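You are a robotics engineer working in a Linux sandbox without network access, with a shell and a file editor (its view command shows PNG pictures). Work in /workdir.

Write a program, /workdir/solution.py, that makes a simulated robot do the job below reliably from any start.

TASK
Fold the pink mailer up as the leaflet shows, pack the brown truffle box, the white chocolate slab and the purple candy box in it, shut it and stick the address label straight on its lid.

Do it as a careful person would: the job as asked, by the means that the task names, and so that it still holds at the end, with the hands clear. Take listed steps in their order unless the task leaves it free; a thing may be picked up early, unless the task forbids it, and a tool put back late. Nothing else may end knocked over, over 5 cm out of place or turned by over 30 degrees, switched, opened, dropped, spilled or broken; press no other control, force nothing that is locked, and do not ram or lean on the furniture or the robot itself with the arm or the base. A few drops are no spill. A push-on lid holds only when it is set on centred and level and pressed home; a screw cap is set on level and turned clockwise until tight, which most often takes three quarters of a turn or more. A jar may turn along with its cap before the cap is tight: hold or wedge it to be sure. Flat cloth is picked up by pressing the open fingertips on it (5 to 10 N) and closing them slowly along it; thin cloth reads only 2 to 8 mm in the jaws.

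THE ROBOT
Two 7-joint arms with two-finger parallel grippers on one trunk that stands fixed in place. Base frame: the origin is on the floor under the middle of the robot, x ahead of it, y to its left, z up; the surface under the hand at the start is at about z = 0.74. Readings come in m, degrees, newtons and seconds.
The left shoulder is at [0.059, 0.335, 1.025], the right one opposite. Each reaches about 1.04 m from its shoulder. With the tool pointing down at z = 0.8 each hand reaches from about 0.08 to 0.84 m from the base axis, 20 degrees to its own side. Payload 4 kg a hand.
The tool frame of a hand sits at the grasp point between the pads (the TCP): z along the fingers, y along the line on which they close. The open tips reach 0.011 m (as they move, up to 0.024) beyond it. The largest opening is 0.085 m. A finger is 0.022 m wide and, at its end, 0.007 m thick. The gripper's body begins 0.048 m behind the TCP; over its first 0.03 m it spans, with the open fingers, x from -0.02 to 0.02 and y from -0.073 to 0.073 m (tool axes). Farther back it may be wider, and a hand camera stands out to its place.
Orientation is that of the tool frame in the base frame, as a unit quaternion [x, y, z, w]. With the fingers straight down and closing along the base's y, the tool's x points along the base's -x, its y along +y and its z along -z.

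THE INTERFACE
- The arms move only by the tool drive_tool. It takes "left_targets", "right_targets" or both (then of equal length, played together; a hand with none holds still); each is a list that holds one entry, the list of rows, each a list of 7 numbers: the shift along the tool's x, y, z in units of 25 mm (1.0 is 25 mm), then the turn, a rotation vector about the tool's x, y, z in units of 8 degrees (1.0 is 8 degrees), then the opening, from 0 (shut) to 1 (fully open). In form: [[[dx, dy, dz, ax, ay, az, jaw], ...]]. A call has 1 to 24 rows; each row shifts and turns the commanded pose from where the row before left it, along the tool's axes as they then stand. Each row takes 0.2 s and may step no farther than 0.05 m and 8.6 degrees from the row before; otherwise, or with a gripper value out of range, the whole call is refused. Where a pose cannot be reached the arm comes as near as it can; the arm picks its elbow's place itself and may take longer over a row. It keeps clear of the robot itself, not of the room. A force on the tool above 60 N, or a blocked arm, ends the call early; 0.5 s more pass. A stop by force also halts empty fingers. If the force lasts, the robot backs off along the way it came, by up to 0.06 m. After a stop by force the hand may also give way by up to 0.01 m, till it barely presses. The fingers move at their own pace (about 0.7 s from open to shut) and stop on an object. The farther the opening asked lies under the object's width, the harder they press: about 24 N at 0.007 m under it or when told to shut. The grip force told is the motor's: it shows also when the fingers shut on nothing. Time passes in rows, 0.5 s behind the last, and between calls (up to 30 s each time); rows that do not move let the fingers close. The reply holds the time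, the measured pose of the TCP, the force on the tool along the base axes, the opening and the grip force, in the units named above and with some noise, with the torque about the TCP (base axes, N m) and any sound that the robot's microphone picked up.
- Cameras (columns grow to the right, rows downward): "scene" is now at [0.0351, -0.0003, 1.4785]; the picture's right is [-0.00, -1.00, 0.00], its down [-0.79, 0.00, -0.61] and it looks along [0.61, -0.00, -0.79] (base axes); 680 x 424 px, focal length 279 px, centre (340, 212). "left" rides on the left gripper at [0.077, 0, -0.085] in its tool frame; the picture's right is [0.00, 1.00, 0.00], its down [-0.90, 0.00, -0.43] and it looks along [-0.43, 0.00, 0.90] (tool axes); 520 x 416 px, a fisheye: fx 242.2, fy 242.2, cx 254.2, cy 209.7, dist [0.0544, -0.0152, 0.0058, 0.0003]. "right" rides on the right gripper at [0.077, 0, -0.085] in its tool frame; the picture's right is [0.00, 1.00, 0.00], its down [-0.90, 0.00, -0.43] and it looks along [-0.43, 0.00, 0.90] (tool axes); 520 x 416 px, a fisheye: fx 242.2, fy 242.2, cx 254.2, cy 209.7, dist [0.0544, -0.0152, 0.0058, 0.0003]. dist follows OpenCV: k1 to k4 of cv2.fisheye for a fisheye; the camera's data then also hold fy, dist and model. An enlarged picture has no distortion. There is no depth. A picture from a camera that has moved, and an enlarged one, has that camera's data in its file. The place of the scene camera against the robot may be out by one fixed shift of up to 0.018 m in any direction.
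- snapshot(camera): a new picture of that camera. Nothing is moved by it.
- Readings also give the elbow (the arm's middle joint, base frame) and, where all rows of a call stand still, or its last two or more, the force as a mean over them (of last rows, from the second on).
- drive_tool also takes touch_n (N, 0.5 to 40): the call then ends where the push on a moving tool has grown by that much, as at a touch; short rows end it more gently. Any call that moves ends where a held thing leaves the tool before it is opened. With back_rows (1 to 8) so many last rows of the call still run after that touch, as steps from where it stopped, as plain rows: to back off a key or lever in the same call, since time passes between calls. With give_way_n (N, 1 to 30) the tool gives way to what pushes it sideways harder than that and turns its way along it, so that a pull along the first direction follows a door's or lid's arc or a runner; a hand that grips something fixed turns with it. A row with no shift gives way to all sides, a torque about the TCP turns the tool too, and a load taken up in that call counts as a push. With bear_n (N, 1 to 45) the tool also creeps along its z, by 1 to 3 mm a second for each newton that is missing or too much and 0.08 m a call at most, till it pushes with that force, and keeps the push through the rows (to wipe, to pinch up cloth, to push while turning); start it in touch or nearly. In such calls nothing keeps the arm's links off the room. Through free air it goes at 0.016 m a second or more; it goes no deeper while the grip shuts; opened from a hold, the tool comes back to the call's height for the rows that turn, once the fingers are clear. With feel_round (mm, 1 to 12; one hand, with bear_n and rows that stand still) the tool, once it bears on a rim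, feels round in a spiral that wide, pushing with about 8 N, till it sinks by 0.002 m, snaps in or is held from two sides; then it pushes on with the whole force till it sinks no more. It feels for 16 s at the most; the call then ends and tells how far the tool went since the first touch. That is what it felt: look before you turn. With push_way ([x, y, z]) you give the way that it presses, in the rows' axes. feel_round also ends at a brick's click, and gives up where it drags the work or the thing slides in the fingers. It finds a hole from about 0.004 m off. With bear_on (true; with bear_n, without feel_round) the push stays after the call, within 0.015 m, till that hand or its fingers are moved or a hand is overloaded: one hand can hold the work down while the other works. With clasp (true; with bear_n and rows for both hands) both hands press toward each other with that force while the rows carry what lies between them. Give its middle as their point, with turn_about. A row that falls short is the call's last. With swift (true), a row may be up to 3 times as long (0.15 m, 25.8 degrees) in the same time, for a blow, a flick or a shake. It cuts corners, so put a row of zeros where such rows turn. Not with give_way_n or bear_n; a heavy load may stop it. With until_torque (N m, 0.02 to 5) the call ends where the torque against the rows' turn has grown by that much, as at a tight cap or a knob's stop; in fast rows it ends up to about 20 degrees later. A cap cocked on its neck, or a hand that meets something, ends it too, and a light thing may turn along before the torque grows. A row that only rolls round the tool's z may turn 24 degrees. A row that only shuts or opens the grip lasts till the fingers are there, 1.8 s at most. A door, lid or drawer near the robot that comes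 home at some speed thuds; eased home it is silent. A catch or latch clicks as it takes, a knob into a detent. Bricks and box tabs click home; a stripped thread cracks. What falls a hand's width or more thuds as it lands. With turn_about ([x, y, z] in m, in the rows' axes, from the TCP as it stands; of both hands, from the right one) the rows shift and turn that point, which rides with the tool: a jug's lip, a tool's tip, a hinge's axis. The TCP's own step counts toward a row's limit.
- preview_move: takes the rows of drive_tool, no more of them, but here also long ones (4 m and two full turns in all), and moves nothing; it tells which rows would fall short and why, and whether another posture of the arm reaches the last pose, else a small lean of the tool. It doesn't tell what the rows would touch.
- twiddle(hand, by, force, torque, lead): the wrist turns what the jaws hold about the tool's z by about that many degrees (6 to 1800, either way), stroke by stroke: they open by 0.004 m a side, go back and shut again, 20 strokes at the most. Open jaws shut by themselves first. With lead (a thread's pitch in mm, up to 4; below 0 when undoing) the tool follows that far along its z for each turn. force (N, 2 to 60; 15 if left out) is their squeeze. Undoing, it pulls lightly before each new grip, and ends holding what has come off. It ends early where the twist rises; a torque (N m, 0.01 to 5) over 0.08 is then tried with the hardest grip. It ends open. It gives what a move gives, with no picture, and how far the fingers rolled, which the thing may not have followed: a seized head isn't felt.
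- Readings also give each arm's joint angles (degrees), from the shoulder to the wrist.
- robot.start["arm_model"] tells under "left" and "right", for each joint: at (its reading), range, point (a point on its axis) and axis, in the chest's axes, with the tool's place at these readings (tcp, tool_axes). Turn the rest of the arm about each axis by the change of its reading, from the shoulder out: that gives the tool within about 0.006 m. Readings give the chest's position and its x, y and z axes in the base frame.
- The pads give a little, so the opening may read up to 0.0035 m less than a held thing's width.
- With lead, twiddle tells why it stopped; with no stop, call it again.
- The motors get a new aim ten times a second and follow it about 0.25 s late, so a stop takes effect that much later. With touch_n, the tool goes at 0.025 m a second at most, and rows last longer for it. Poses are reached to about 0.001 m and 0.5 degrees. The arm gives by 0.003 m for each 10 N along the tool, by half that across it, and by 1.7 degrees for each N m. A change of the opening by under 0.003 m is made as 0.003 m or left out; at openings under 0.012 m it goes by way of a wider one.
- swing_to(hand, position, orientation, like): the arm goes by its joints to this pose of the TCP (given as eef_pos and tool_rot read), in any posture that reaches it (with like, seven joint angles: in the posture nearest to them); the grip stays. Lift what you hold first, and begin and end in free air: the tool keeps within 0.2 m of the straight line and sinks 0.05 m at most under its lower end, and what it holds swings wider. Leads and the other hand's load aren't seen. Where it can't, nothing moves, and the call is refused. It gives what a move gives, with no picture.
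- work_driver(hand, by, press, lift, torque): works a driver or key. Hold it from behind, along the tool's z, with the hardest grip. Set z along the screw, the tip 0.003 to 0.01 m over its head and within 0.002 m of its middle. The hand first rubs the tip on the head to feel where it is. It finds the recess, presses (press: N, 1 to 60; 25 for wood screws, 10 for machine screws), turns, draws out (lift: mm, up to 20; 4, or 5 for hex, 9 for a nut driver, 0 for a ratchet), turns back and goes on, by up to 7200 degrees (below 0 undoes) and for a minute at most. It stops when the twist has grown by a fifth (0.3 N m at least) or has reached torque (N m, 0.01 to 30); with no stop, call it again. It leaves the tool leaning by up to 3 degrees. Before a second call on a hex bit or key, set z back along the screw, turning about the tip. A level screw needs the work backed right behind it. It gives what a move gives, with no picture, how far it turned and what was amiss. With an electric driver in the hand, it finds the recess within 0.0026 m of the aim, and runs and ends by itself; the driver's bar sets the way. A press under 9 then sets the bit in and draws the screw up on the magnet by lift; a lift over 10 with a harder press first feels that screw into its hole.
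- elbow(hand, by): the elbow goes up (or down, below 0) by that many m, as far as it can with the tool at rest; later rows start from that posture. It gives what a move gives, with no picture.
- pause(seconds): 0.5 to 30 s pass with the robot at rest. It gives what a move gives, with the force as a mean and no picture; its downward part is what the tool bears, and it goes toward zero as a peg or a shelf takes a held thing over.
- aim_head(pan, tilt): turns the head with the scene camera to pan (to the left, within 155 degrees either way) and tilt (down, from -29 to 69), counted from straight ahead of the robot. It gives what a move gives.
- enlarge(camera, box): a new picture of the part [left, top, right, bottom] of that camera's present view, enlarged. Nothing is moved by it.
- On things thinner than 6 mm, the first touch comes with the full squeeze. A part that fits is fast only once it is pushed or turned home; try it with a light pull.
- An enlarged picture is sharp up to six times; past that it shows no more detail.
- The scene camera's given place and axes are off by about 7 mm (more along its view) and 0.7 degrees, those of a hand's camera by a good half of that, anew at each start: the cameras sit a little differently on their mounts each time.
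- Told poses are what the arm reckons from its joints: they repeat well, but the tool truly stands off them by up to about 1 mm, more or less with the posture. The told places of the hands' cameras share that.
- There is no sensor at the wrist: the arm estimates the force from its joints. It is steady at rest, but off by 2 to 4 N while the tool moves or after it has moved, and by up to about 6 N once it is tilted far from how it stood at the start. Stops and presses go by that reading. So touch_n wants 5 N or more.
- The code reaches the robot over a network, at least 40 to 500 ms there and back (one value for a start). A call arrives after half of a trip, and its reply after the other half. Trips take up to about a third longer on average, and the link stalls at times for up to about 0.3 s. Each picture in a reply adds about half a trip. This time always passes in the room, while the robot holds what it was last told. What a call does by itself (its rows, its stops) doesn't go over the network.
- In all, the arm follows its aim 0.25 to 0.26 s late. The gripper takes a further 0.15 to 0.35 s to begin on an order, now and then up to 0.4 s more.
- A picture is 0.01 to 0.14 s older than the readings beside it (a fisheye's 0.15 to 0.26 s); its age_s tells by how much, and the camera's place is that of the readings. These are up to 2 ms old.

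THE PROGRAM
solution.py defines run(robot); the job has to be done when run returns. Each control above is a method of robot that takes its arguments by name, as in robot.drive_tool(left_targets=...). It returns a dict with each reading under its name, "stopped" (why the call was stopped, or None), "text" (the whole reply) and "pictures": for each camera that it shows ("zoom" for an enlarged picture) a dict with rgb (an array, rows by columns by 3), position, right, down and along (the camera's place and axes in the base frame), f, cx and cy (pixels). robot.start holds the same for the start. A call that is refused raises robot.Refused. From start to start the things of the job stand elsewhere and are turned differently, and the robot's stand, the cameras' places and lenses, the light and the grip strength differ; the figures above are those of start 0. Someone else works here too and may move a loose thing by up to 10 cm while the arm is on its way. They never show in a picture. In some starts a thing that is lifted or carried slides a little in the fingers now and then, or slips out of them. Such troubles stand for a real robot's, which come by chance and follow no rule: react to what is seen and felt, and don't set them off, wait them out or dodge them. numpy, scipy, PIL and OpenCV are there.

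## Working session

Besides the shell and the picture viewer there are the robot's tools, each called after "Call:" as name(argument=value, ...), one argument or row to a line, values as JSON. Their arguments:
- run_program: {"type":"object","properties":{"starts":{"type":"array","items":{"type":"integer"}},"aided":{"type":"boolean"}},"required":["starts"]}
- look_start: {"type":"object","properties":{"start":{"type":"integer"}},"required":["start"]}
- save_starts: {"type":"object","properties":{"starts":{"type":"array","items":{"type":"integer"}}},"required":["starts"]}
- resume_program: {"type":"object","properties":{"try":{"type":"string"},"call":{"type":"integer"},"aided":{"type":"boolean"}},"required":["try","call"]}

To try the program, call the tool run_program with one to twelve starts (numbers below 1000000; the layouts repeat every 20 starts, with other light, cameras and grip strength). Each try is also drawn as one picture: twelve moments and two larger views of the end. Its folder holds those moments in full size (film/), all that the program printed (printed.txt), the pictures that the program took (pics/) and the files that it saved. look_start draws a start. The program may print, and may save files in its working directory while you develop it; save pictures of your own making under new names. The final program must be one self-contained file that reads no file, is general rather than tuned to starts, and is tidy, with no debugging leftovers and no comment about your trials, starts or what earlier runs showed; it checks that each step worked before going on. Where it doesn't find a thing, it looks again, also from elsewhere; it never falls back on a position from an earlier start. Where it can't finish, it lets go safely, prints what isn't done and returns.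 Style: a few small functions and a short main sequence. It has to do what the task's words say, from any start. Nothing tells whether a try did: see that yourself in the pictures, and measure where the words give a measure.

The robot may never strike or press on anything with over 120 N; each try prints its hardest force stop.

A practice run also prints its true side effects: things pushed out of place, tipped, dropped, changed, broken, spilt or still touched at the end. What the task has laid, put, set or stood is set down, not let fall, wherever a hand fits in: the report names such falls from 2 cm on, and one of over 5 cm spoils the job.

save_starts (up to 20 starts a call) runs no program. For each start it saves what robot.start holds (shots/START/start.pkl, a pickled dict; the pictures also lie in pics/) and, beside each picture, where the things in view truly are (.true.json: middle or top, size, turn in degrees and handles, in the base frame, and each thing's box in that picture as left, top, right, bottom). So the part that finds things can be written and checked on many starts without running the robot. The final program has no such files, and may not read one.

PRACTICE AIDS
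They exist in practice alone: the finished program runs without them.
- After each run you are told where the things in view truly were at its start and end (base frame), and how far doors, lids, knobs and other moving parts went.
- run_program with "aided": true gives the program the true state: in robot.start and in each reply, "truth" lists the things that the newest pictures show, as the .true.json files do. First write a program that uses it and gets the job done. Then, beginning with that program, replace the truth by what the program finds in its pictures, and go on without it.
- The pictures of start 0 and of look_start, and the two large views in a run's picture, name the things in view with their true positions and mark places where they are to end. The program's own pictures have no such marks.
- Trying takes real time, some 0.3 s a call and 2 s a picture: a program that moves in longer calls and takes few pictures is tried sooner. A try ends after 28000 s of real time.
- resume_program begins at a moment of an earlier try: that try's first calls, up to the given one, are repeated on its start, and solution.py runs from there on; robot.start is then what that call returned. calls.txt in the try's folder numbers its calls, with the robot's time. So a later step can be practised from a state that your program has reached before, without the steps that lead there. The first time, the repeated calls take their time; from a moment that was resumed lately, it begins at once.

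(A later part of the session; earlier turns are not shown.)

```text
truly, parts that move: pink mailer right back ear turns from 90 (shut) to 0 (open) degrees: 0 at the start, -41.1 to 169.4 on the way, 89.5 at the end; pink mailer right lid wing turns from 90 (shut) to 0 (open) degrees: 0 at the start, 0 to 0.2 on the way, 0.2 at the end; pink mailer right outer wall turns from 90 (shut) to 0 (open) degrees: 0 at the start, -0.2 to 90.3 on the way, 89.6 at the end; pink mailer right wall top turns from 90 (shut) to 0 (open) degrees: -0 at the start, -0 to 98.8 on the way, 92.6 at the end; pink mailer back wall turns from 90 (shut) to 0 (open) degrees: -0 at the start, -0.1 to 162.7 on the way, 89.5 at the end; pink mailer right inner wall turns from 90 (shut) to 0 (open) degrees: -0 at the start, -0 to 108.8 on the way, 86.8 at the end; pink mailer lid turns from 90 (shut) to 0 (open) degrees: 0 at the start, -1.3 to 6.4 on the way, -0.1 at the end; pink mailer left inner wall turns from 90 (shut) to 0 (open) degrees: -0 at the start, -0 to 108.8 on the way, 87.3 at the end
Stopped: the purple candy box is not to be seen. Not done: pack it, shut it, stick the label on.

start 8: the program ran to its end; ended at 416 s after 170 calls; force stops 0; side effects: none; picture: runs/049_start8/film.png
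truly, at the start (base frame, m): pink mailer middle [0.481, 0.013, 0.749], turned -71.0 degrees; brown truffle box middle [0.469, 0.418, 0.757], turned -83.0 degrees; pink mailer inside top [0.485, 0.014, 0.751], turned -71.0 degrees; white chocolate slab middle [0.54, 0.345, 0.756], turned -94.0 degrees; purple candy box middle [0.646, 0.378, 0.757], turned -51.0 degrees; address label middle [0.513, -0.29, 0.824], turned -90.0 degrees; pink mailer front wall middle [0.398, -0.015, 0.749], turned to 0.0 degrees (shut 90.0, open 0.0); pink mailer right front ear middle [0.435, -0.124, 0.749], turned to -0.0 degrees (shut 90.0, open 0.0); pink mailer left inner wall middle [0.419, 0.197, 0.749], turned to -0.0 degrees (shut 90.0, open 0.0); pink mailer left front ear middle [0.362, 0.095, 0.749], turned to -0.0 degrees (shut 90.0, open 0.0); pink mailer left wall top middle [0.43, 0.165, 0.749], turned to -0.0 degrees (shut 90.0, open 0.0); pink mailer right outer wall middle [0.521, -0.106, 0.749], turned to 0.0 degrees (shut 90.0, open 0.0); pink mailer left back ear middle [0.527, 0.15, 0.749], turned to 0.0 degrees (shut 90.0, open 0.0); pink mailer left outer wall middle [0.441, 0.132, 0.749], turned to 0.0 degrees (shut 90.0, open 0.0); pink mailer right wall top middle [0.532, -0.139, 0.749], turned to -0.0 degrees (shut 90.0, open 0.0); pink mailer back wall middle [0.565, 0.041, 0.749], turned to -0.0 degrees (shut 90.0, open 0.0)
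truly, at the end (base frame, m): pink mailer middle [0.473, 0.044, 0.749], turned -90.0 degrees; brown truffle box middle [0.475, -0.018, 0.76], turned 179.0 degrees; pink mailer inside top [0.477, 0.044, 0.751], turned -90.0 degrees; white chocolate slab middle [0.48, 0.105, 0.759], turned 175.0 degrees; purple candy box middle [0.481, 0.078, 0.774], turned 175.0 degrees; address label middle [0.513, -0.29, 0.823], turned -90.0 degrees; label feeder middle [0.571, -0.29, 0.785], turned -90.0 degrees; pink mailer left lid wing middle [0.531, 0.148, 0.868], turned to 0.1 degrees (shut 90.0, open 0.0); pink mailer left wall top middle [0.473, 0.134, 0.813], turned to 88.8 degrees (shut 90.0, open 0.0); pink t-shirt middle [0.716, -0.529, 0.772], its own corners (two of the hem, then the upper outer ends) [[0.72, -0.608, 0.741], [0.712, -0.536, 0.741], [0.814, -0.48, 0.741], [0.639, -0.584, 0.741]], the middle of its top edge [0.738, -0.445, 0.745], 20% lying open; pink mailer left outer wall middle [0.473, 0.137, 0.781], turned to 89.6 degrees (shut 90.0, open 0.0); pink mailer tuck flap middle [0.526, 0.043, 0.95], turned to 11.7 degrees (shut 90.0, open 0.0); pink mailer left inner wall middle [0.473, 0.13, 0.782], turned to 90.5 degrees (shut 90.0, open 0.0); pink mailer left front ear middle [0.442, 0.134, 0.78], turned to 89.5 degrees (shut 90.0, open 0.0); pink mailer right lid wing middle [0.53, -0.062, 0.868], turned to 0.1 degrees (shut 90.0, open 0.0); red checked napkin middle [0.743, 0.563, 0.76], its own corners [[0.638, 0.586, 0.741], [0.693, 0.512, 0.741], [0.704, 0.483, 0.741], [0.855, 0.633, 0.741]], 26% lying open
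truly, parts that move: pink mailer front wall turns from 90 (shut) to 0 (open) degrees: 0 at the start, 0 to 89.4 on the way, 89.4 at the end; pink mailer right front ear turns from 90 (shut) to 0 (open) degrees: -0 at the start, -0 to 158.8 on the way, 89.5 at the end; pink mailer left inner wall turns from 90 (shut) to 0 (open) degrees: -0 at the start, -0 to 108.2 on the way, 90.5 at the end; pink mailer left front ear turns from 90 (shut) to 0 (open) degrees: -0 at the start, -0 to 158 on the way, 89.5 at the end; pink mailer left wall top turns from 90 (shut) to 0 (open) degrees: -0 at the start, -0.8 to 98.1 on the way, 88.8 at the end; pink mailer right outer wall turns from 90 (shut) to 0 (open) degrees: 0 at the start, -0.2 to 90.4 on the way, 89.6 at the end; pink mailer left back ear turns from 90 (shut) to 0 (open) degrees: 0 at the start, -78.7 to 165.6 on the way, 89.5 at the end; pink mailer left outer wall turns from 90 (shut) to 0 (open) degrees: 0 at the start, -5.2 to 90.2 on the way, 89.6 at the end
Stopped: the purple candy box is not to be seen. Not done: pack it, shut it, stick the label on.

start 10: the program ran to its end; ended at 423 s after 171 calls; force stops 0; side effects: none; picture: runs/049_start10/film.png
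truly, at the start (base frame, m): pink mailer middle [0.465, -0.02, 0.749], turned -90.0 degrees; brown truffle box middle [0.5, 0.337, 0.757], turned -109.0 degrees; pink mailer inside top [0.469, -0.02, 0.751], turned -90.0 degrees; white chocolate slab middle [0.599, 0.275, 0.756], turned 13.0 degrees; purple candy box middle [0.373, 0.308, 0.757], turned 60.0 degrees; address label middle [0.513, -0.34, 0.824], turned -90.0 degrees; pink mailer right outer wall middle [0.465, -0.145, 0.749], turned to 0.0 degrees (shut 90.0, open 0.0); pink mailer left inner wall middle [0.465, 0.174, 0.749], turned to -0.0 degrees (shut 90.0, open 0.0); pink mailer right wall top middle [0.465, -0.18, 0.749], turned to -0.0 degrees (shut 90.0, open 0.0); pink mailer right front ear middle [0.378, -0.135, 0.749], turned to -0.0 degrees (shut 90.0, open 0.0); pink mailer right inner wall middle [0.465, -0.214, 0.749], turned to -0.0 degrees (shut 90.0, open 0.0); pink mailer right back ear middle [0.552, -0.135, 0.749], turned to 0.0 degrees (shut 90.0, open 0.0); pink mailer left wall top middle [0.465, 0.14, 0.749], turned to -0.0 degrees (shut 90.0, open 0.0); pink mailer front wall middle [0.377, -0.02, 0.749], turned to 0.0 degrees (shut 90.0, open 0.0); pink mailer back wall middle [0.553, -0.02, 0.749], turned to -0.0 degrees (shut 90.0, open 0.0); parcel board middle [0.56, -0.02, 0.744], turned -90.0 degrees
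truly, at the end (base frame, m): pink mailer middle [0.472, -0.032, 0.749], turned -90.0 degrees; brown truffle box middle [0.475, -0.094, 0.76], turned 180.0 degrees; pink mailer inside top [0.476, -0.032, 0.751], turned -90.0 degrees; white chocolate slab middle [0.481, 0.029, 0.759], turned -4.0 degrees; purple candy box middle [0.478, -0.008, 0.772], turned 175.0 degrees; address label middle [0.514, -0.34, 0.823], turned -90.0 degrees; label feeder middle [0.572, -0.34, 0.785], turned -90.0 degrees; pink mailer right lid wing middle [0.529, -0.138, 0.868], turned to 0.2 degrees (shut 90.0, open 0.0); pink mailer right wall top middle [0.472, -0.123, 0.812], turned to 91.7 degrees (shut 90.0, open 0.0); pink mailer left lid wing middle [0.53, 0.073, 0.868], turned to 0.1 degrees (shut 90.0, open 0.0); red checked napkin middle [0.743, 0.513, 0.76], its own corners [[0.638, 0.537, 0.741], [0.693, 0.462, 0.741], [0.704, 0.434, 0.741], [0.854, 0.583, 0.741]], 26% lying open; pink t-shirt middle [0.716, -0.579, 0.772], its own corners (two of the hem, then the upper outer ends) [[0.721, -0.658, 0.741], [0.712, -0.586, 0.741], [0.814, -0.529, 0.741], [0.639, -0.633, 0.741]], the middle of its top edge [0.738, -0.495, 0.745], 20% lying open; pink mailer right outer wall middle [0.472, -0.126, 0.781], turned to 89.6 degrees (shut 90.0, open 0.0); pink mailer tuck flap middle [0.525, -0.033, 0.95], turned to 11.0 degrees (shut 90.0, open 0.0); pink mailer right inner wall middle [0.472, -0.119, 0.781], turned to 87.6 degrees (shut 90.0, open 0.0); pink mailer lid middle [0.529, -0.033, 0.867], turned to -0.1 degrees (shut 90.0, open 0.0)
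truly, parts that move: pink mailer right outer wall turns from 90 (shut) to 0 (open) degrees: 0 at the start, 0 to 90 on the way, 89.6 at the end; pink mailer left inner wall turns from 90 (shut) to 0 (open) degrees: -0 at the start, -0 to 109.5 on the way, 86.8 at the end; pink mailer right wall top turns from 90 (shut) to 0 (open) degrees: -0 at the start, -0 to 98.7 on the way, 91.7 at the end; pink mailer right front ear turns from 90 (shut) to 0 (open) degrees: -0 at the start, -0 to 158.8 on the way, 89.5 at the end; pink mailer right inner wall turns from 90 (shut) to 0 (open) degrees: -0 at the start, -0 to 108.9 on the way, 87.6 at the end; pink mailer right back ear turns from 90 (shut) to 0 (open) degrees: 0 at the start, -40 to 171.8 on the way, 89.5 at the end; pink mailer left wall top turns from 90 (shut) to 0 (open) degrees: -0 at the start, -0.5 to 99.2 on the way, 92.5 at the end; pink mailer front wall turns from 90 (shut) to 0 (open) degrees: 0 at the start, 0 to 90 on the way, 89.6 at the end
Stopped: the purple candy box is not to be seen. Not done: pack it, shut it, stick the label on.

start 12: the program ran to its end; ended at 547 s after 237 calls; force stops 0; side effects: none; picture: runs/049_start12/film.png
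truly, at the start (base frame, m): pink mailer middle [0.415, 0.03, 0.749], turned -90.0 degrees; brown truffle box middle [0.351, 0.334, 0.757], turned -172.0 degrees; pink mailer inside top [0.419, 0.03, 0.751], turned -90.0 degrees; white chocolate slab middle [0.53, 0.333, 0.756], turned 127.0 degrees; purple candy box middle [0.631, 0.392, 0.757], turned -67.0 degrees; address label middle [0.463, -0.29, 0.824], turned -90.0 degrees; pink mailer left inner wall middle [0.415, 0.224, 0.749], turned to -0.0 degrees (shut 90.0, open 0.0); pink mailer left wall top middle [0.415, 0.19, 0.749], turned to -0.0 degrees (shut 90.0, open 0.0); pink mailer right back ear middle [0.502, -0.085, 0.749], turned to 0.0 degrees (shut 90.0, open 0.0); pink mailer right outer wall middle [0.415, -0.095, 0.749], turned to 0.0 degrees (shut 90.0, open 0.0); pink mailer right wall top middle [0.415, -0.13, 0.749], turned to -0.0 degrees (shut 90.0, open 0.0); pink mailer back wall middle [0.503, 0.03, 0.749], turned to -0.0 degrees (shut 90.0, open 0.0); pink mailer right inner wall middle [0.415, -0.164, 0.749], turned to -0.0 degrees (shut 90.0, open 0.0); parcel board middle [0.51, 0.03, 0.744], turned -90.0 degrees; pink mailer left back ear middle [0.502, 0.145, 0.749], turned to 0.0 degrees (shut 90.0, open 0.0); pink mailer right front ear middle [0.328, -0.085, 0.749], turned to -0.0 degrees (shut 90.0, open 0.0)
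truly, at the end (base frame, m): pink mailer inside top [0.484, 0.026, 0.751], turned -86.0 degrees; address label middle [0.488, 0.007, 0.812], turned -85.0 degrees; label feeder middle [0.521, -0.29, 0.785], turned -90.0 degrees; pink t-shirt middle [0.666, -0.529, 0.772], its own corners (two of the hem, then the upper outer ends) [[0.671, -0.608, 0.741], [0.662, -0.536, 0.741], [0.764, -0.479, 0.741], [0.589, -0.583, 0.741]], the middle of its top edge [0.688, -0.445, 0.745], 20% lying open; pink mailer left wall top middle [0.474, 0.116, 0.812], turned to 90.9 degrees (shut 90.0, open 0.0); red checked napkin middle [0.693, 0.563, 0.76], its own corners [[0.588, 0.587, 0.741], [0.643, 0.512, 0.741], [0.654, 0.484, 0.741], [0.804, 0.633, 0.741]], 26% lying open; pink mailer left outer wall middle [0.474, 0.119, 0.781], turned to 89.6 degrees (shut 90.0, open 0.0); pink mailer left inner wall middle [0.474, 0.112, 0.781], turned to 88.4 degrees (shut 90.0, open 0.0); pink mailer right wall top middle [0.487, -0.064, 0.812], turned to 91.6 degrees (shut 90.0, open 0.0); pink mailer right outer wall middle [0.487, -0.067, 0.781], turned to 89.6 degrees (shut 90.0, open 0.0); pink mailer right lid wing middle [0.487, -0.056, 0.787], turned to 89.0 degrees (shut 90.0, open 0.0); pink mailer right inner wall middle [0.486, -0.06, 0.781], turned to 87.8 degrees (shut 90.0, open 0.0); pink mailer lid middle [0.481, 0.026, 0.81], turned to 91.5 degrees (shut 90.0, open 0.0); pink mailer back wall middle [0.536, 0.03, 0.781], turned to 90.9 degrees (shut 90.0, open 0.0)
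truly, parts that move: pink mailer left inner wall turns from 90 (shut) to 0 (open) degrees: -0 at the start, -0 to 109 on the way, 88.4 at the end; pink mailer left wall top turns from 90 (shut) to 0 (open) degrees: -0 at the start, -1.1 to 99 on the way, 90.9 at the end; pink mailer right back ear turns from 90 (shut) to 0 (open) degrees: 0 at the start, -40.1 to 169.7 on the way, 89.5 at the end; pink mailer right outer wall turns from 90 (shut) to 0 (open) degrees: 0 at the start, -0.1 to 90.4 on the way, 89.6 at the end; pink mailer right wall top turns from 90 (shut) to 0 (open) degrees: -0 at the start, -0 to 98.6 on the way, 91.6 at the end; pink mailer back wall turns from 90 (shut) to 0 (open) degrees: -0 at the start, -0.1 to 162.7 on the way, 90.9 at the end; pink mailer right inner wall turns from 90 (shut) to 0 (open) degrees: -0 at the start, -0 to 109.3 on the way, 87.8 at the end; pink mailer left back ear turns from 90 (shut) to 0 (open) degrees: 0 at the start, -78.6 to 165.9 on the way, 89.5 at the end

start 13: the program ran to its end; ended at 403 s after 184 calls; force stops 0; side effects: none; picture: runs/049_start13/film.png
truly, at the start (base frame, m): pink mailer middle [0.493, 0.034, 0.749], turned -104.0 degrees; brown truffle box middle [0.411, 0.318, 0.757], turned -84.0 degrees; pink mailer inside top [0.497, 0.033, 0.751], turned -104.0 degrees; white chocolate slab middle [0.492, 0.4, 0.756], turned 102.0 degrees; purple candy box middle [0.583, 0.355, 0.757], turned -116.0 degrees; address label middle [0.521, -0.291, 0.824], turned -89.0 degrees; pink mailer left inner wall middle [0.54, 0.222, 0.749], turned to -0.0 degrees (shut 90.0, open 0.0); pink mailer left front ear middle [0.437, 0.167, 0.749], turned to -0.0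 degrees (shut 90.0, open 0.0); pink mailer left wall top middle [0.532, 0.189, 0.749], turned to -0.0 degrees (shut 90.0, open 0.0); pink mailer left outer wall middle [0.523, 0.155, 0.749], turned to 0.0 degrees (shut 90.0, open 0.0); pink mailer right outer wall middle [0.462, -0.087, 0.749], turned to 0.0 degrees (shut 90.0, open 0.0); pink mailer right wall top middle [0.454, -0.121, 0.749], turned to -0.0 degrees (shut 90.0, open 0.0); pink mailer right inner wall middle [0.445, -0.154, 0.749], turned to -0.0 degrees (shut 90.0, open 0.0); pink mailer right front ear middle [0.381, -0.056, 0.749], turned to -0.0 degrees (shut 90.0, open 0.0); pink mailer right back ear middle [0.549, -0.099, 0.749], turned to 0.0 degrees (shut 90.0, open 0.0); pink mailer front wall middle [0.408, 0.055, 0.749], turned to 0.0 degrees (shut 90.0, open 0.0)
truly, at the end (base frame, m): pink mailer middle [0.478, 0.019, 0.749], turned -90.0 degrees; brown truffle box middle [0.481, -0.041, 0.76], turned 180.0 degrees; pink mailer inside top [0.482, 0.019, 0.751], turned -90.0 degrees; white chocolate slab middle [0.486, 0.08, 0.759], turned -5.0 degrees; purple candy box middle [0.486, 0.053, 0.774], turned 176.0 degrees; address label middle [0.522, -0.291, 0.823], turned -89.0 degrees; label feeder middle [0.58, -0.29, 0.785], turned -89.0 degrees; pink mailer left lid wing middle [0.536, 0.124, 0.868], turned to 0.1 degrees (shut 90.0, open 0.0); pink t-shirt middle [0.716, -0.529, 0.772], its own corners (two of the hem, then the upper outer ends) [[0.72, -0.608, 0.741], [0.712, -0.536, 0.741], [0.814, -0.48, 0.741], [0.639, -0.584, 0.741]], the middle of its top edge [0.738, -0.445, 0.745], 20% lying open; pink mailer right lid wing middle [0.536, -0.086, 0.868], turned to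 0.2 degrees (shut 90.0, open 0.0); pink mailer left wall top middle [0.478, 0.109, 0.812], turned to 92.4 degrees (shut 90.0, open 0.0); pink mailer left outer wall middle [0.478, 0.113, 0.781], turned to 89.6 degrees (shut 90.0, open 0.0); red checked napkin middle [0.743, 0.563, 0.76], its own corners [[0.638, 0.586, 0.741], [0.693, 0.512, 0.741], [0.704, 0.483, 0.741], [0.855, 0.633, 0.741]], 26% lying open; pink mailer left inner wall middle [0.478, 0.105, 0.781], turned to 87.0 degrees (shut 90.0, open 0.0); pink mailer tuck flap middle [0.531, 0.019, 0.95], turned to 11.9 degrees (shut 90.0, open 0.0); pink mailer left front ear middle [0.446, 0.109, 0.78], turned to 89.5 degrees (shut 90.0, open 0.0)
truly, parts that move: pink mailer left inner wall turns from 90 (shut) to 0 (open) degrees: -0 at the start, -0 to 110.6 on the way, 87 at the end; pink mailer left front ear turns from 90 (shut) to 0 (open) degrees: -0 at the start, -0 to 157.1 on the way, 89.5 at the end; pink mailer left wall top turns from 90 (shut) to 0 (open) degrees: -0 at the start, -1 to 99.1 on the way, 92.4 at the end; pink mailer left outer wall turns from 90 (shut) to 0 (open) degrees: 0 at the start, -4 to 90.4 on the way, 89.6 at the end; pink mailer right outer wall turns from 90 (shut) to 0 (open) degrees: 0 at the start, -0.1 to 90.4 on the way, 89.6 at the end; pink mailer right wall top turns from 90 (shut) to 0 (open) degrees: -0 at the start, -0 to 98.9 on the way, 90.6 at the end; pink mailer right inner wall turns from 90 (shut) to 0 (open) degrees: -0 at the start, -0 to 108.6 on the way, 88.8 at the end; pink mailer right front ear turns from 90 (shut) to 0 (open) degrees: -0 at the start, -0 to 157 on the way, 89.5 at the end
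Stopped: the purple candy box is not to be seen. Not done: pack it, shut it, stick the label on.

start 15: the program ran to its end; ended at 526 s after 229 calls; force stops 0; side effects: none; picture: runs/049_start15/film.png
truly, at the start (base frame, m): pink mailer middle [0.513, -0.005, 0.749], turned -101.0 degrees; brown truffle box middle [0.562, 0.281, 0.757], turned 8.0 degrees; pink mailer inside top [0.517, -0.006, 0.751], turned -101.0 degrees; white chocolate slab middle [0.656, 0.334, 0.756], turned -84.0 degrees; purple candy box middle [0.367, 0.314, 0.757], turned -38.0 degrees; address label middle [0.518, -0.326, 0.824], turned -90.0 degrees; pink mailer right front ear middle [0.406, -0.102, 0.749], turned to -0.0 degrees (shut 90.0, open 0.0); pink mailer right outer wall middle [0.489, -0.128, 0.749], turned to 0.0 degrees (shut 90.0, open 0.0); pink mailer right wall top middle [0.483, -0.162, 0.749], turned to -0.0 degrees (shut 90.0, open 0.0); pink mailer front wall middle [0.426, 0.011, 0.749], turned to 0.0 degrees (shut 90.0, open 0.0); pink mailer right inner wall middle [0.476, -0.196, 0.749], turned to -0.0 degrees (shut 90.0, open 0.0); pink mailer right back ear middle [0.576, -0.134, 0.749], turned to 0.0 degrees (shut 90.0, open 0.0); parcel board middle [0.564, -0.006, 0.744], turned -90.0 degrees; pink mailer back wall middle [0.599, -0.022, 0.749], turned to -0.0 degrees (shut 90.0, open 0.0); pink mailer left front ear middle [0.449, 0.124, 0.749], turned to -0.0 degrees (shut 90.0, open 0.0); pink mailer right lid wing middle [0.665, -0.141, 0.749], turned to 0.0 degrees (shut 90.0, open 0.0)
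truly, at the end (base frame, m): pink mailer inside top [0.481, 0.012, 0.751], turned -88.0 degrees; address label middle [0.484, -0.007, 0.812], turned -85.0 degrees; label feeder middle [0.576, -0.326, 0.785], turned -90.0 degrees; red checked napkin middle [0.743, 0.513, 0.76], its own corners [[0.638, 0.537, 0.741], [0.693, 0.462, 0.741], [0.704, 0.434, 0.741], [0.854, 0.583, 0.741]], 26% lying open; pink t-shirt middle [0.716, -0.579, 0.772], its own corners (two of the hem, then the upper outer ends) [[0.721, -0.658, 0.741], [0.712, -0.586, 0.741], [0.814, -0.529, 0.741], [0.639, -0.633, 0.741]], the middle of its top edge [0.738, -0.495, 0.745], 20% lying open; pink mailer left wall top middle [0.474, 0.102, 0.812], turned to 90.7 degrees (shut 90.0, open 0.0); pink mailer left outer wall middle [0.473, 0.106, 0.781], turned to 89.6 degrees (shut 90.0, open 0.0); pink mailer right wall top middle [0.481, -0.078, 0.812], turned to 91.2 degrees (shut 90.0, open 0.0); pink mailer left inner wall middle [0.474, 0.099, 0.781], turned to 88.6 degrees (shut 90.0, open 0.0); pink mailer right outer wall middle [0.481, -0.081, 0.781], turned to 89.6 degrees (shut 90.0, open 0.0); pink mailer right lid wing middle [0.482, -0.07, 0.787], turned to 89.0 degrees (shut 90.0, open 0.0); pink mailer right inner wall middle [0.481, -0.074, 0.781], turned to 88.1 degrees (shut 90.0, open 0.0); pink mailer lid middle [0.478, 0.012, 0.81], turned to 91.5 degrees (shut 90.0, open 0.0)
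truly, parts that move: pink mailer right front ear turns from 90 (shut) to 0 (open) degrees: -0 at the start, -0 to 158.5 on the way, 89.5 at the end; pink mailer right outer wall turns from 90 (shut) to 0 (open) degrees: 0 at the start, -0.1 to 90.2 on the way, 89.6 at the end; pink mailer right wall top turns from 90 (shut) to 0 (open) degrees: -0 at the start, -0 to 98.6 on the way, 91.2 at the end; pink mailer front wall turns from 90 (shut) to 0 (open) degrees: 0 at the start, 0 to 90 on the way, 89.4 at the end; pink mailer right inner wall turns from 90 (shut) to 0 (open) degrees: -0 at the start, -0 to 109.6 on the way, 88.1 at the end; pink mailer right back ear turns from 90 (shut) to 0 (open) degrees: 0 at the start, -38.7 to 172 on the way, 89.5 at the end; pink mailer back wall turns from 90 (shut) to 0 (open) degrees: -0 at the start, -0.1 to 162.4 on the way, 90.9 at the end; pink mailer left front ear turns from 90 (shut) to 0 (open) degrees: -0 at the start, -0 to 156.3 on the way, 89.5 at the end

start 16: the program ran to its end; ended at 527 s after 240 calls; force stops 0; side effects: none; picture: runs/049_start16/film.png
truly, at the start (base frame, m): pink mailer middle [0.515, -0.02, 0.749], turned -90.0 degrees; brown truffle box middle [0.476, 0.357, 0.757], turned 15.0 degrees; pink mailer inside top [0.519, -0.02, 0.751], turned -90.0 degrees; white chocolate slab middle [0.472, 0.258, 0.756], turned -88.0 degrees; purple candy box middle [0.756, 0.256, 0.757], turned 23.0 degrees; address label middle [0.563, -0.34, 0.824], turned -90.0 degrees; pink mailer right wall top middle [0.515, -0.18, 0.749], turned to -0.0 degrees (shut 90.0, open 0.0); pink mailer right inner wall middle [0.515, -0.214, 0.749], turned to -0.0 degrees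 (shut 90.0, open 0.0); pink mailer right outer wall middle [0.515, -0.145, 0.749], turned to 0.0 degrees (shut 90.0, open 0.0); pink mailer right front ear middle [0.428, -0.135, 0.749], turned to -0.0 degrees (shut 90.0, open 0.0); pink mailer right back ear middle [0.602, -0.135, 0.749], turned to 0.0 degrees (shut 90.0, open 0.0); label feeder middle [0.621, -0.34, 0.785], turned -90.0 degrees; pink mailer left inner wall middle [0.515, 0.174, 0.749], turned to -0.0 degrees (shut 90.0, open 0.0); pink mailer left wall top middle [0.515, 0.14, 0.749], turned to -0.0 degrees (shut 90.0, open 0.0); pink mailer front wall middle [0.427, -0.02, 0.749], turned to 0.0 degrees (shut 90.0, open 0.0); pink mailer right lid wing middle [0.69, -0.125, 0.749], turned to 0.0 degrees (shut 90.0, open 0.0)
truly, at the end (base frame, m): pink mailer inside top [0.481, -0.02, 0.751], turned -87.0 degrees; address label middle [0.484, -0.042, 0.812], turned -86.0 degrees; label feeder middle [0.622, -0.34, 0.785], turned -90.0 degrees; pink mailer right wall top middle [0.482, -0.111, 0.813], turned to 90.1 degrees (shut 90.0, open 0.0); pink mailer right outer wall middle [0.482, -0.114, 0.781], turned to 89.6 degrees (shut 90.0, open 0.0); pink mailer right lid wing middle [0.483, -0.103, 0.787], turned to 89.0 degrees (shut 90.0, open 0.0); pink mailer right inner wall middle [0.482, -0.107, 0.782], turned to 89.3 degrees (shut 90.0, open 0.0); pink mailer left wall top middle [0.472, 0.069, 0.813], turned to 90.0 degrees (shut 90.0, open 0.0); pink t-shirt middle [0.766, -0.579, 0.772], its own corners (two of the hem, then the upper outer ends) [[0.77, -0.658, 0.741], [0.762, -0.586, 0.741], [0.864, -0.53, 0.741], [0.689, -0.634, 0.741]], the middle of its top edge [0.788, -0.495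, 0.745], 20% lying open; red checked napkin middle [0.793, 0.513, 0.76], its own corners [[0.688, 0.536, 0.741], [0.743, 0.462, 0.741], [0.754, 0.433, 0.741], [0.905, 0.583, 0.741]], 26% lying open; pink mailer left outer wall middle [0.471, 0.073, 0.781], turned to 89.6 degrees (shut 90.0, open 0.0); pink mailer left inner wall middle [0.472, 0.066, 0.782], turned to 89.4 degrees (shut 90.0, open 0.0); pink mailer lid middle [0.477, -0.021, 0.81], turned to 91.5 degrees (shut 90.0, open 0.0)
truly, parts that move: pink mailer right wall top turns from 90 (shut) to 0 (open) degrees: -0 at the start, -0 to 98.9 on the way, 90.1 at the end; pink mailer right inner wall turns from 90 (shut) to 0 (open) degrees: -0 at the start, -0 to 109.3 on the way, 89.3 at the end; pink mailer right outer wall turns from 90 (shut) to 0 (open) degrees: 0 at the start, -0.1 to 90.4 on the way, 89.6 at the end; pink mailer right front ear turns from 90 (shut) to 0 (open) degrees: -0 at the start, -0 to 157.8 on the way, 89.5 at the end; pink mailer right back ear turns from 90 (shut) to 0 (open) degrees: 0 at the start, -38.7 to 172 on the way, 89.5 at the end; pink mailer left inner wall turns from 90 (shut) to 0 (open) degrees: -0 at the start, -0 to 109.1 on the way, 89.4 at the end; pink mailer left wall top turns from 90 (shut) to 0 (open) degrees: -0 at the start, -0.4 to 99.1 on the way, 90 at the end; pink mailer front wall turns from 90 (shut) to 0 (open) degrees: 0 at the start, 0 to 89.6 on the way, 89.4 at the end

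start 18: the program ran to its end; ended at 404 s after 193 calls; force stops 0; side effects: none; picture: runs/049_start18/film.png
truly, at the start (base frame, m): pink mailer middle [0.415, -0.02, 0.749], turned -90.0 degrees; brown truffle box middle [0.588, 0.259, 0.757], turned -90.0 degrees; pink mailer inside top [0.419, -0.02, 0.751], turned -90.0 degrees; white chocolate slab middle [0.55, 0.359, 0.756], turned -143.0 degrees; purple candy box middle [0.652, 0.23, 0.757], turned 101.0 degrees; address label middle [0.463, -0.34, 0.824], turned -90.0 degrees; pink mailer right outer wall middle [0.415, -0.145, 0.749], turned to 0.0 degrees (shut 90.0, open 0.0); pink mailer right back ear middle [0.502, -0.135, 0.749], turned to 0.0 degrees (shut 90.0, open 0.0); pink mailer back wall middle [0.503, -0.02, 0.749], turned to -0.0 degrees (shut 90.0, open 0.0); pink mailer right wall top middle [0.415, -0.18, 0.749], turned to -0.0 degrees (shut 90.0, open 0.0); parcel board middle [0.51, -0.02, 0.744], turned -90.0 degrees; pink mailer right inner wall middle [0.415, -0.214, 0.749], turned to -0.0 degrees (shut 90.0, open 0.0); pink mailer right front ear middle [0.328, -0.135, 0.749], turned to -0.0 degrees (shut 90.0, open 0.0); pink mailer front wall middle [0.327, -0.02, 0.749], turned to 0.0 degrees (shut 90.0, open 0.0); pink mailer right lid wing middle [0.59, -0.125, 0.749], turned to 0.0 degrees (shut 90.0, open 0.0); pink mailer lid middle [0.589, -0.02, 0.749], turned to 0.0 degrees (shut 90.0, open 0.0)
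truly, at the end (base frame, m): pink mailer middle [0.471, -0.01, 0.749], turned -90.0 degrees; brown truffle box middle [0.475, -0.071, 0.76], turned 180.0 degrees; pink mailer inside top [0.475, -0.01, 0.751], turned -90.0 degrees; white chocolate slab middle [0.477, 0.052, 0.759], turned 177.0 degrees; purple candy box middle [0.481, 0.025, 0.774], turned -3.0 degrees; address label middle [0.464, -0.34, 0.823], turned -90.0 degrees; label feeder middle [0.522, -0.34, 0.785], turned -90.0 degrees; pink mailer right lid wing middle [0.53, -0.115, 0.868], turned to 0.1 degrees (shut 90.0, open 0.0); red checked napkin middle [0.693, 0.513, 0.76], its own corners [[0.588, 0.537, 0.741], [0.643, 0.462, 0.741], [0.654, 0.434, 0.741], [0.804, 0.583, 0.741]], 26% lying open; pink mailer left lid wing middle [0.528, 0.096, 0.868], turned to 0.1 degrees (shut 90.0, open 0.0); pink t-shirt middle [0.666, -0.579, 0.772], its own corners (two of the hem, then the upper outer ends) [[0.671, -0.658, 0.741], [0.662, -0.586, 0.741], [0.764, -0.529, 0.741], [0.589, -0.633, 0.741]], the middle of its top edge [0.688, -0.495, 0.745], 20% lying open; pink mailer right wall top middle [0.472, -0.1, 0.813], turned to 90.0 degrees (shut 90.0, open 0.0); pink mailer right outer wall middle [0.472, -0.103, 0.781], turned to 89.6 degrees (shut 90.0, open 0.0); pink mailer left wall top middle [0.471, 0.08, 0.812], turned to 92.8 degrees (shut 90.0, open 0.0); pink mailer right inner wall middle [0.472, -0.096, 0.782], turned to 89.4 degrees (shut 90.0, open 0.0); pink mailer tuck flap middle [0.525, -0.009, 0.95], turned to 11.4 degrees (shut 90.0, open 0.0)
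truly, parts that move: pink mailer right outer wall turns from 90 (shut) to 0 (open) degrees: 0 at the start, -0.1 to 90.3 on the way, 89.6 at the end; pink mailer right back ear turns from 90 (shut) to 0 (open) degrees: 0 at the start, -39.9 to 171.6 on the way, 89.5 at the end; pink mailer back wall turns from 90 (shut) to 0 (open) degrees: -0 at the start, -0.1 to 162.7 on the way, 89.4 at the end; pink mailer right wall top turns from 90 (shut) to 0 (open) degrees: -0 at the start, -0 to 98.9 on the way, 90 at the end; pink mailer right inner wall turns from 90 (shut) to 0 (open) degrees: -0 at the start, -0 to 109.1 on the way, 89.4 at the end; pink mailer right front ear turns from 90 (shut) to 0 (open) degrees: -0 at the start, -0 to 158.6 on the way, 89.5 at the end; pink mailer front wall turns from 90 (shut) to 0 (open) degrees: 0 at the start, 0 to 89.6 on the way, 89.4 at the end; pink mailer right lid wing turns from 90 (shut) to 0 (open) degrees: 0 at the start, 0 to 0.2 on the way, 0.1 at the end
Stopped: the purple candy box is not to be seen. Not done: pack it, shut it, stick the label on.
```

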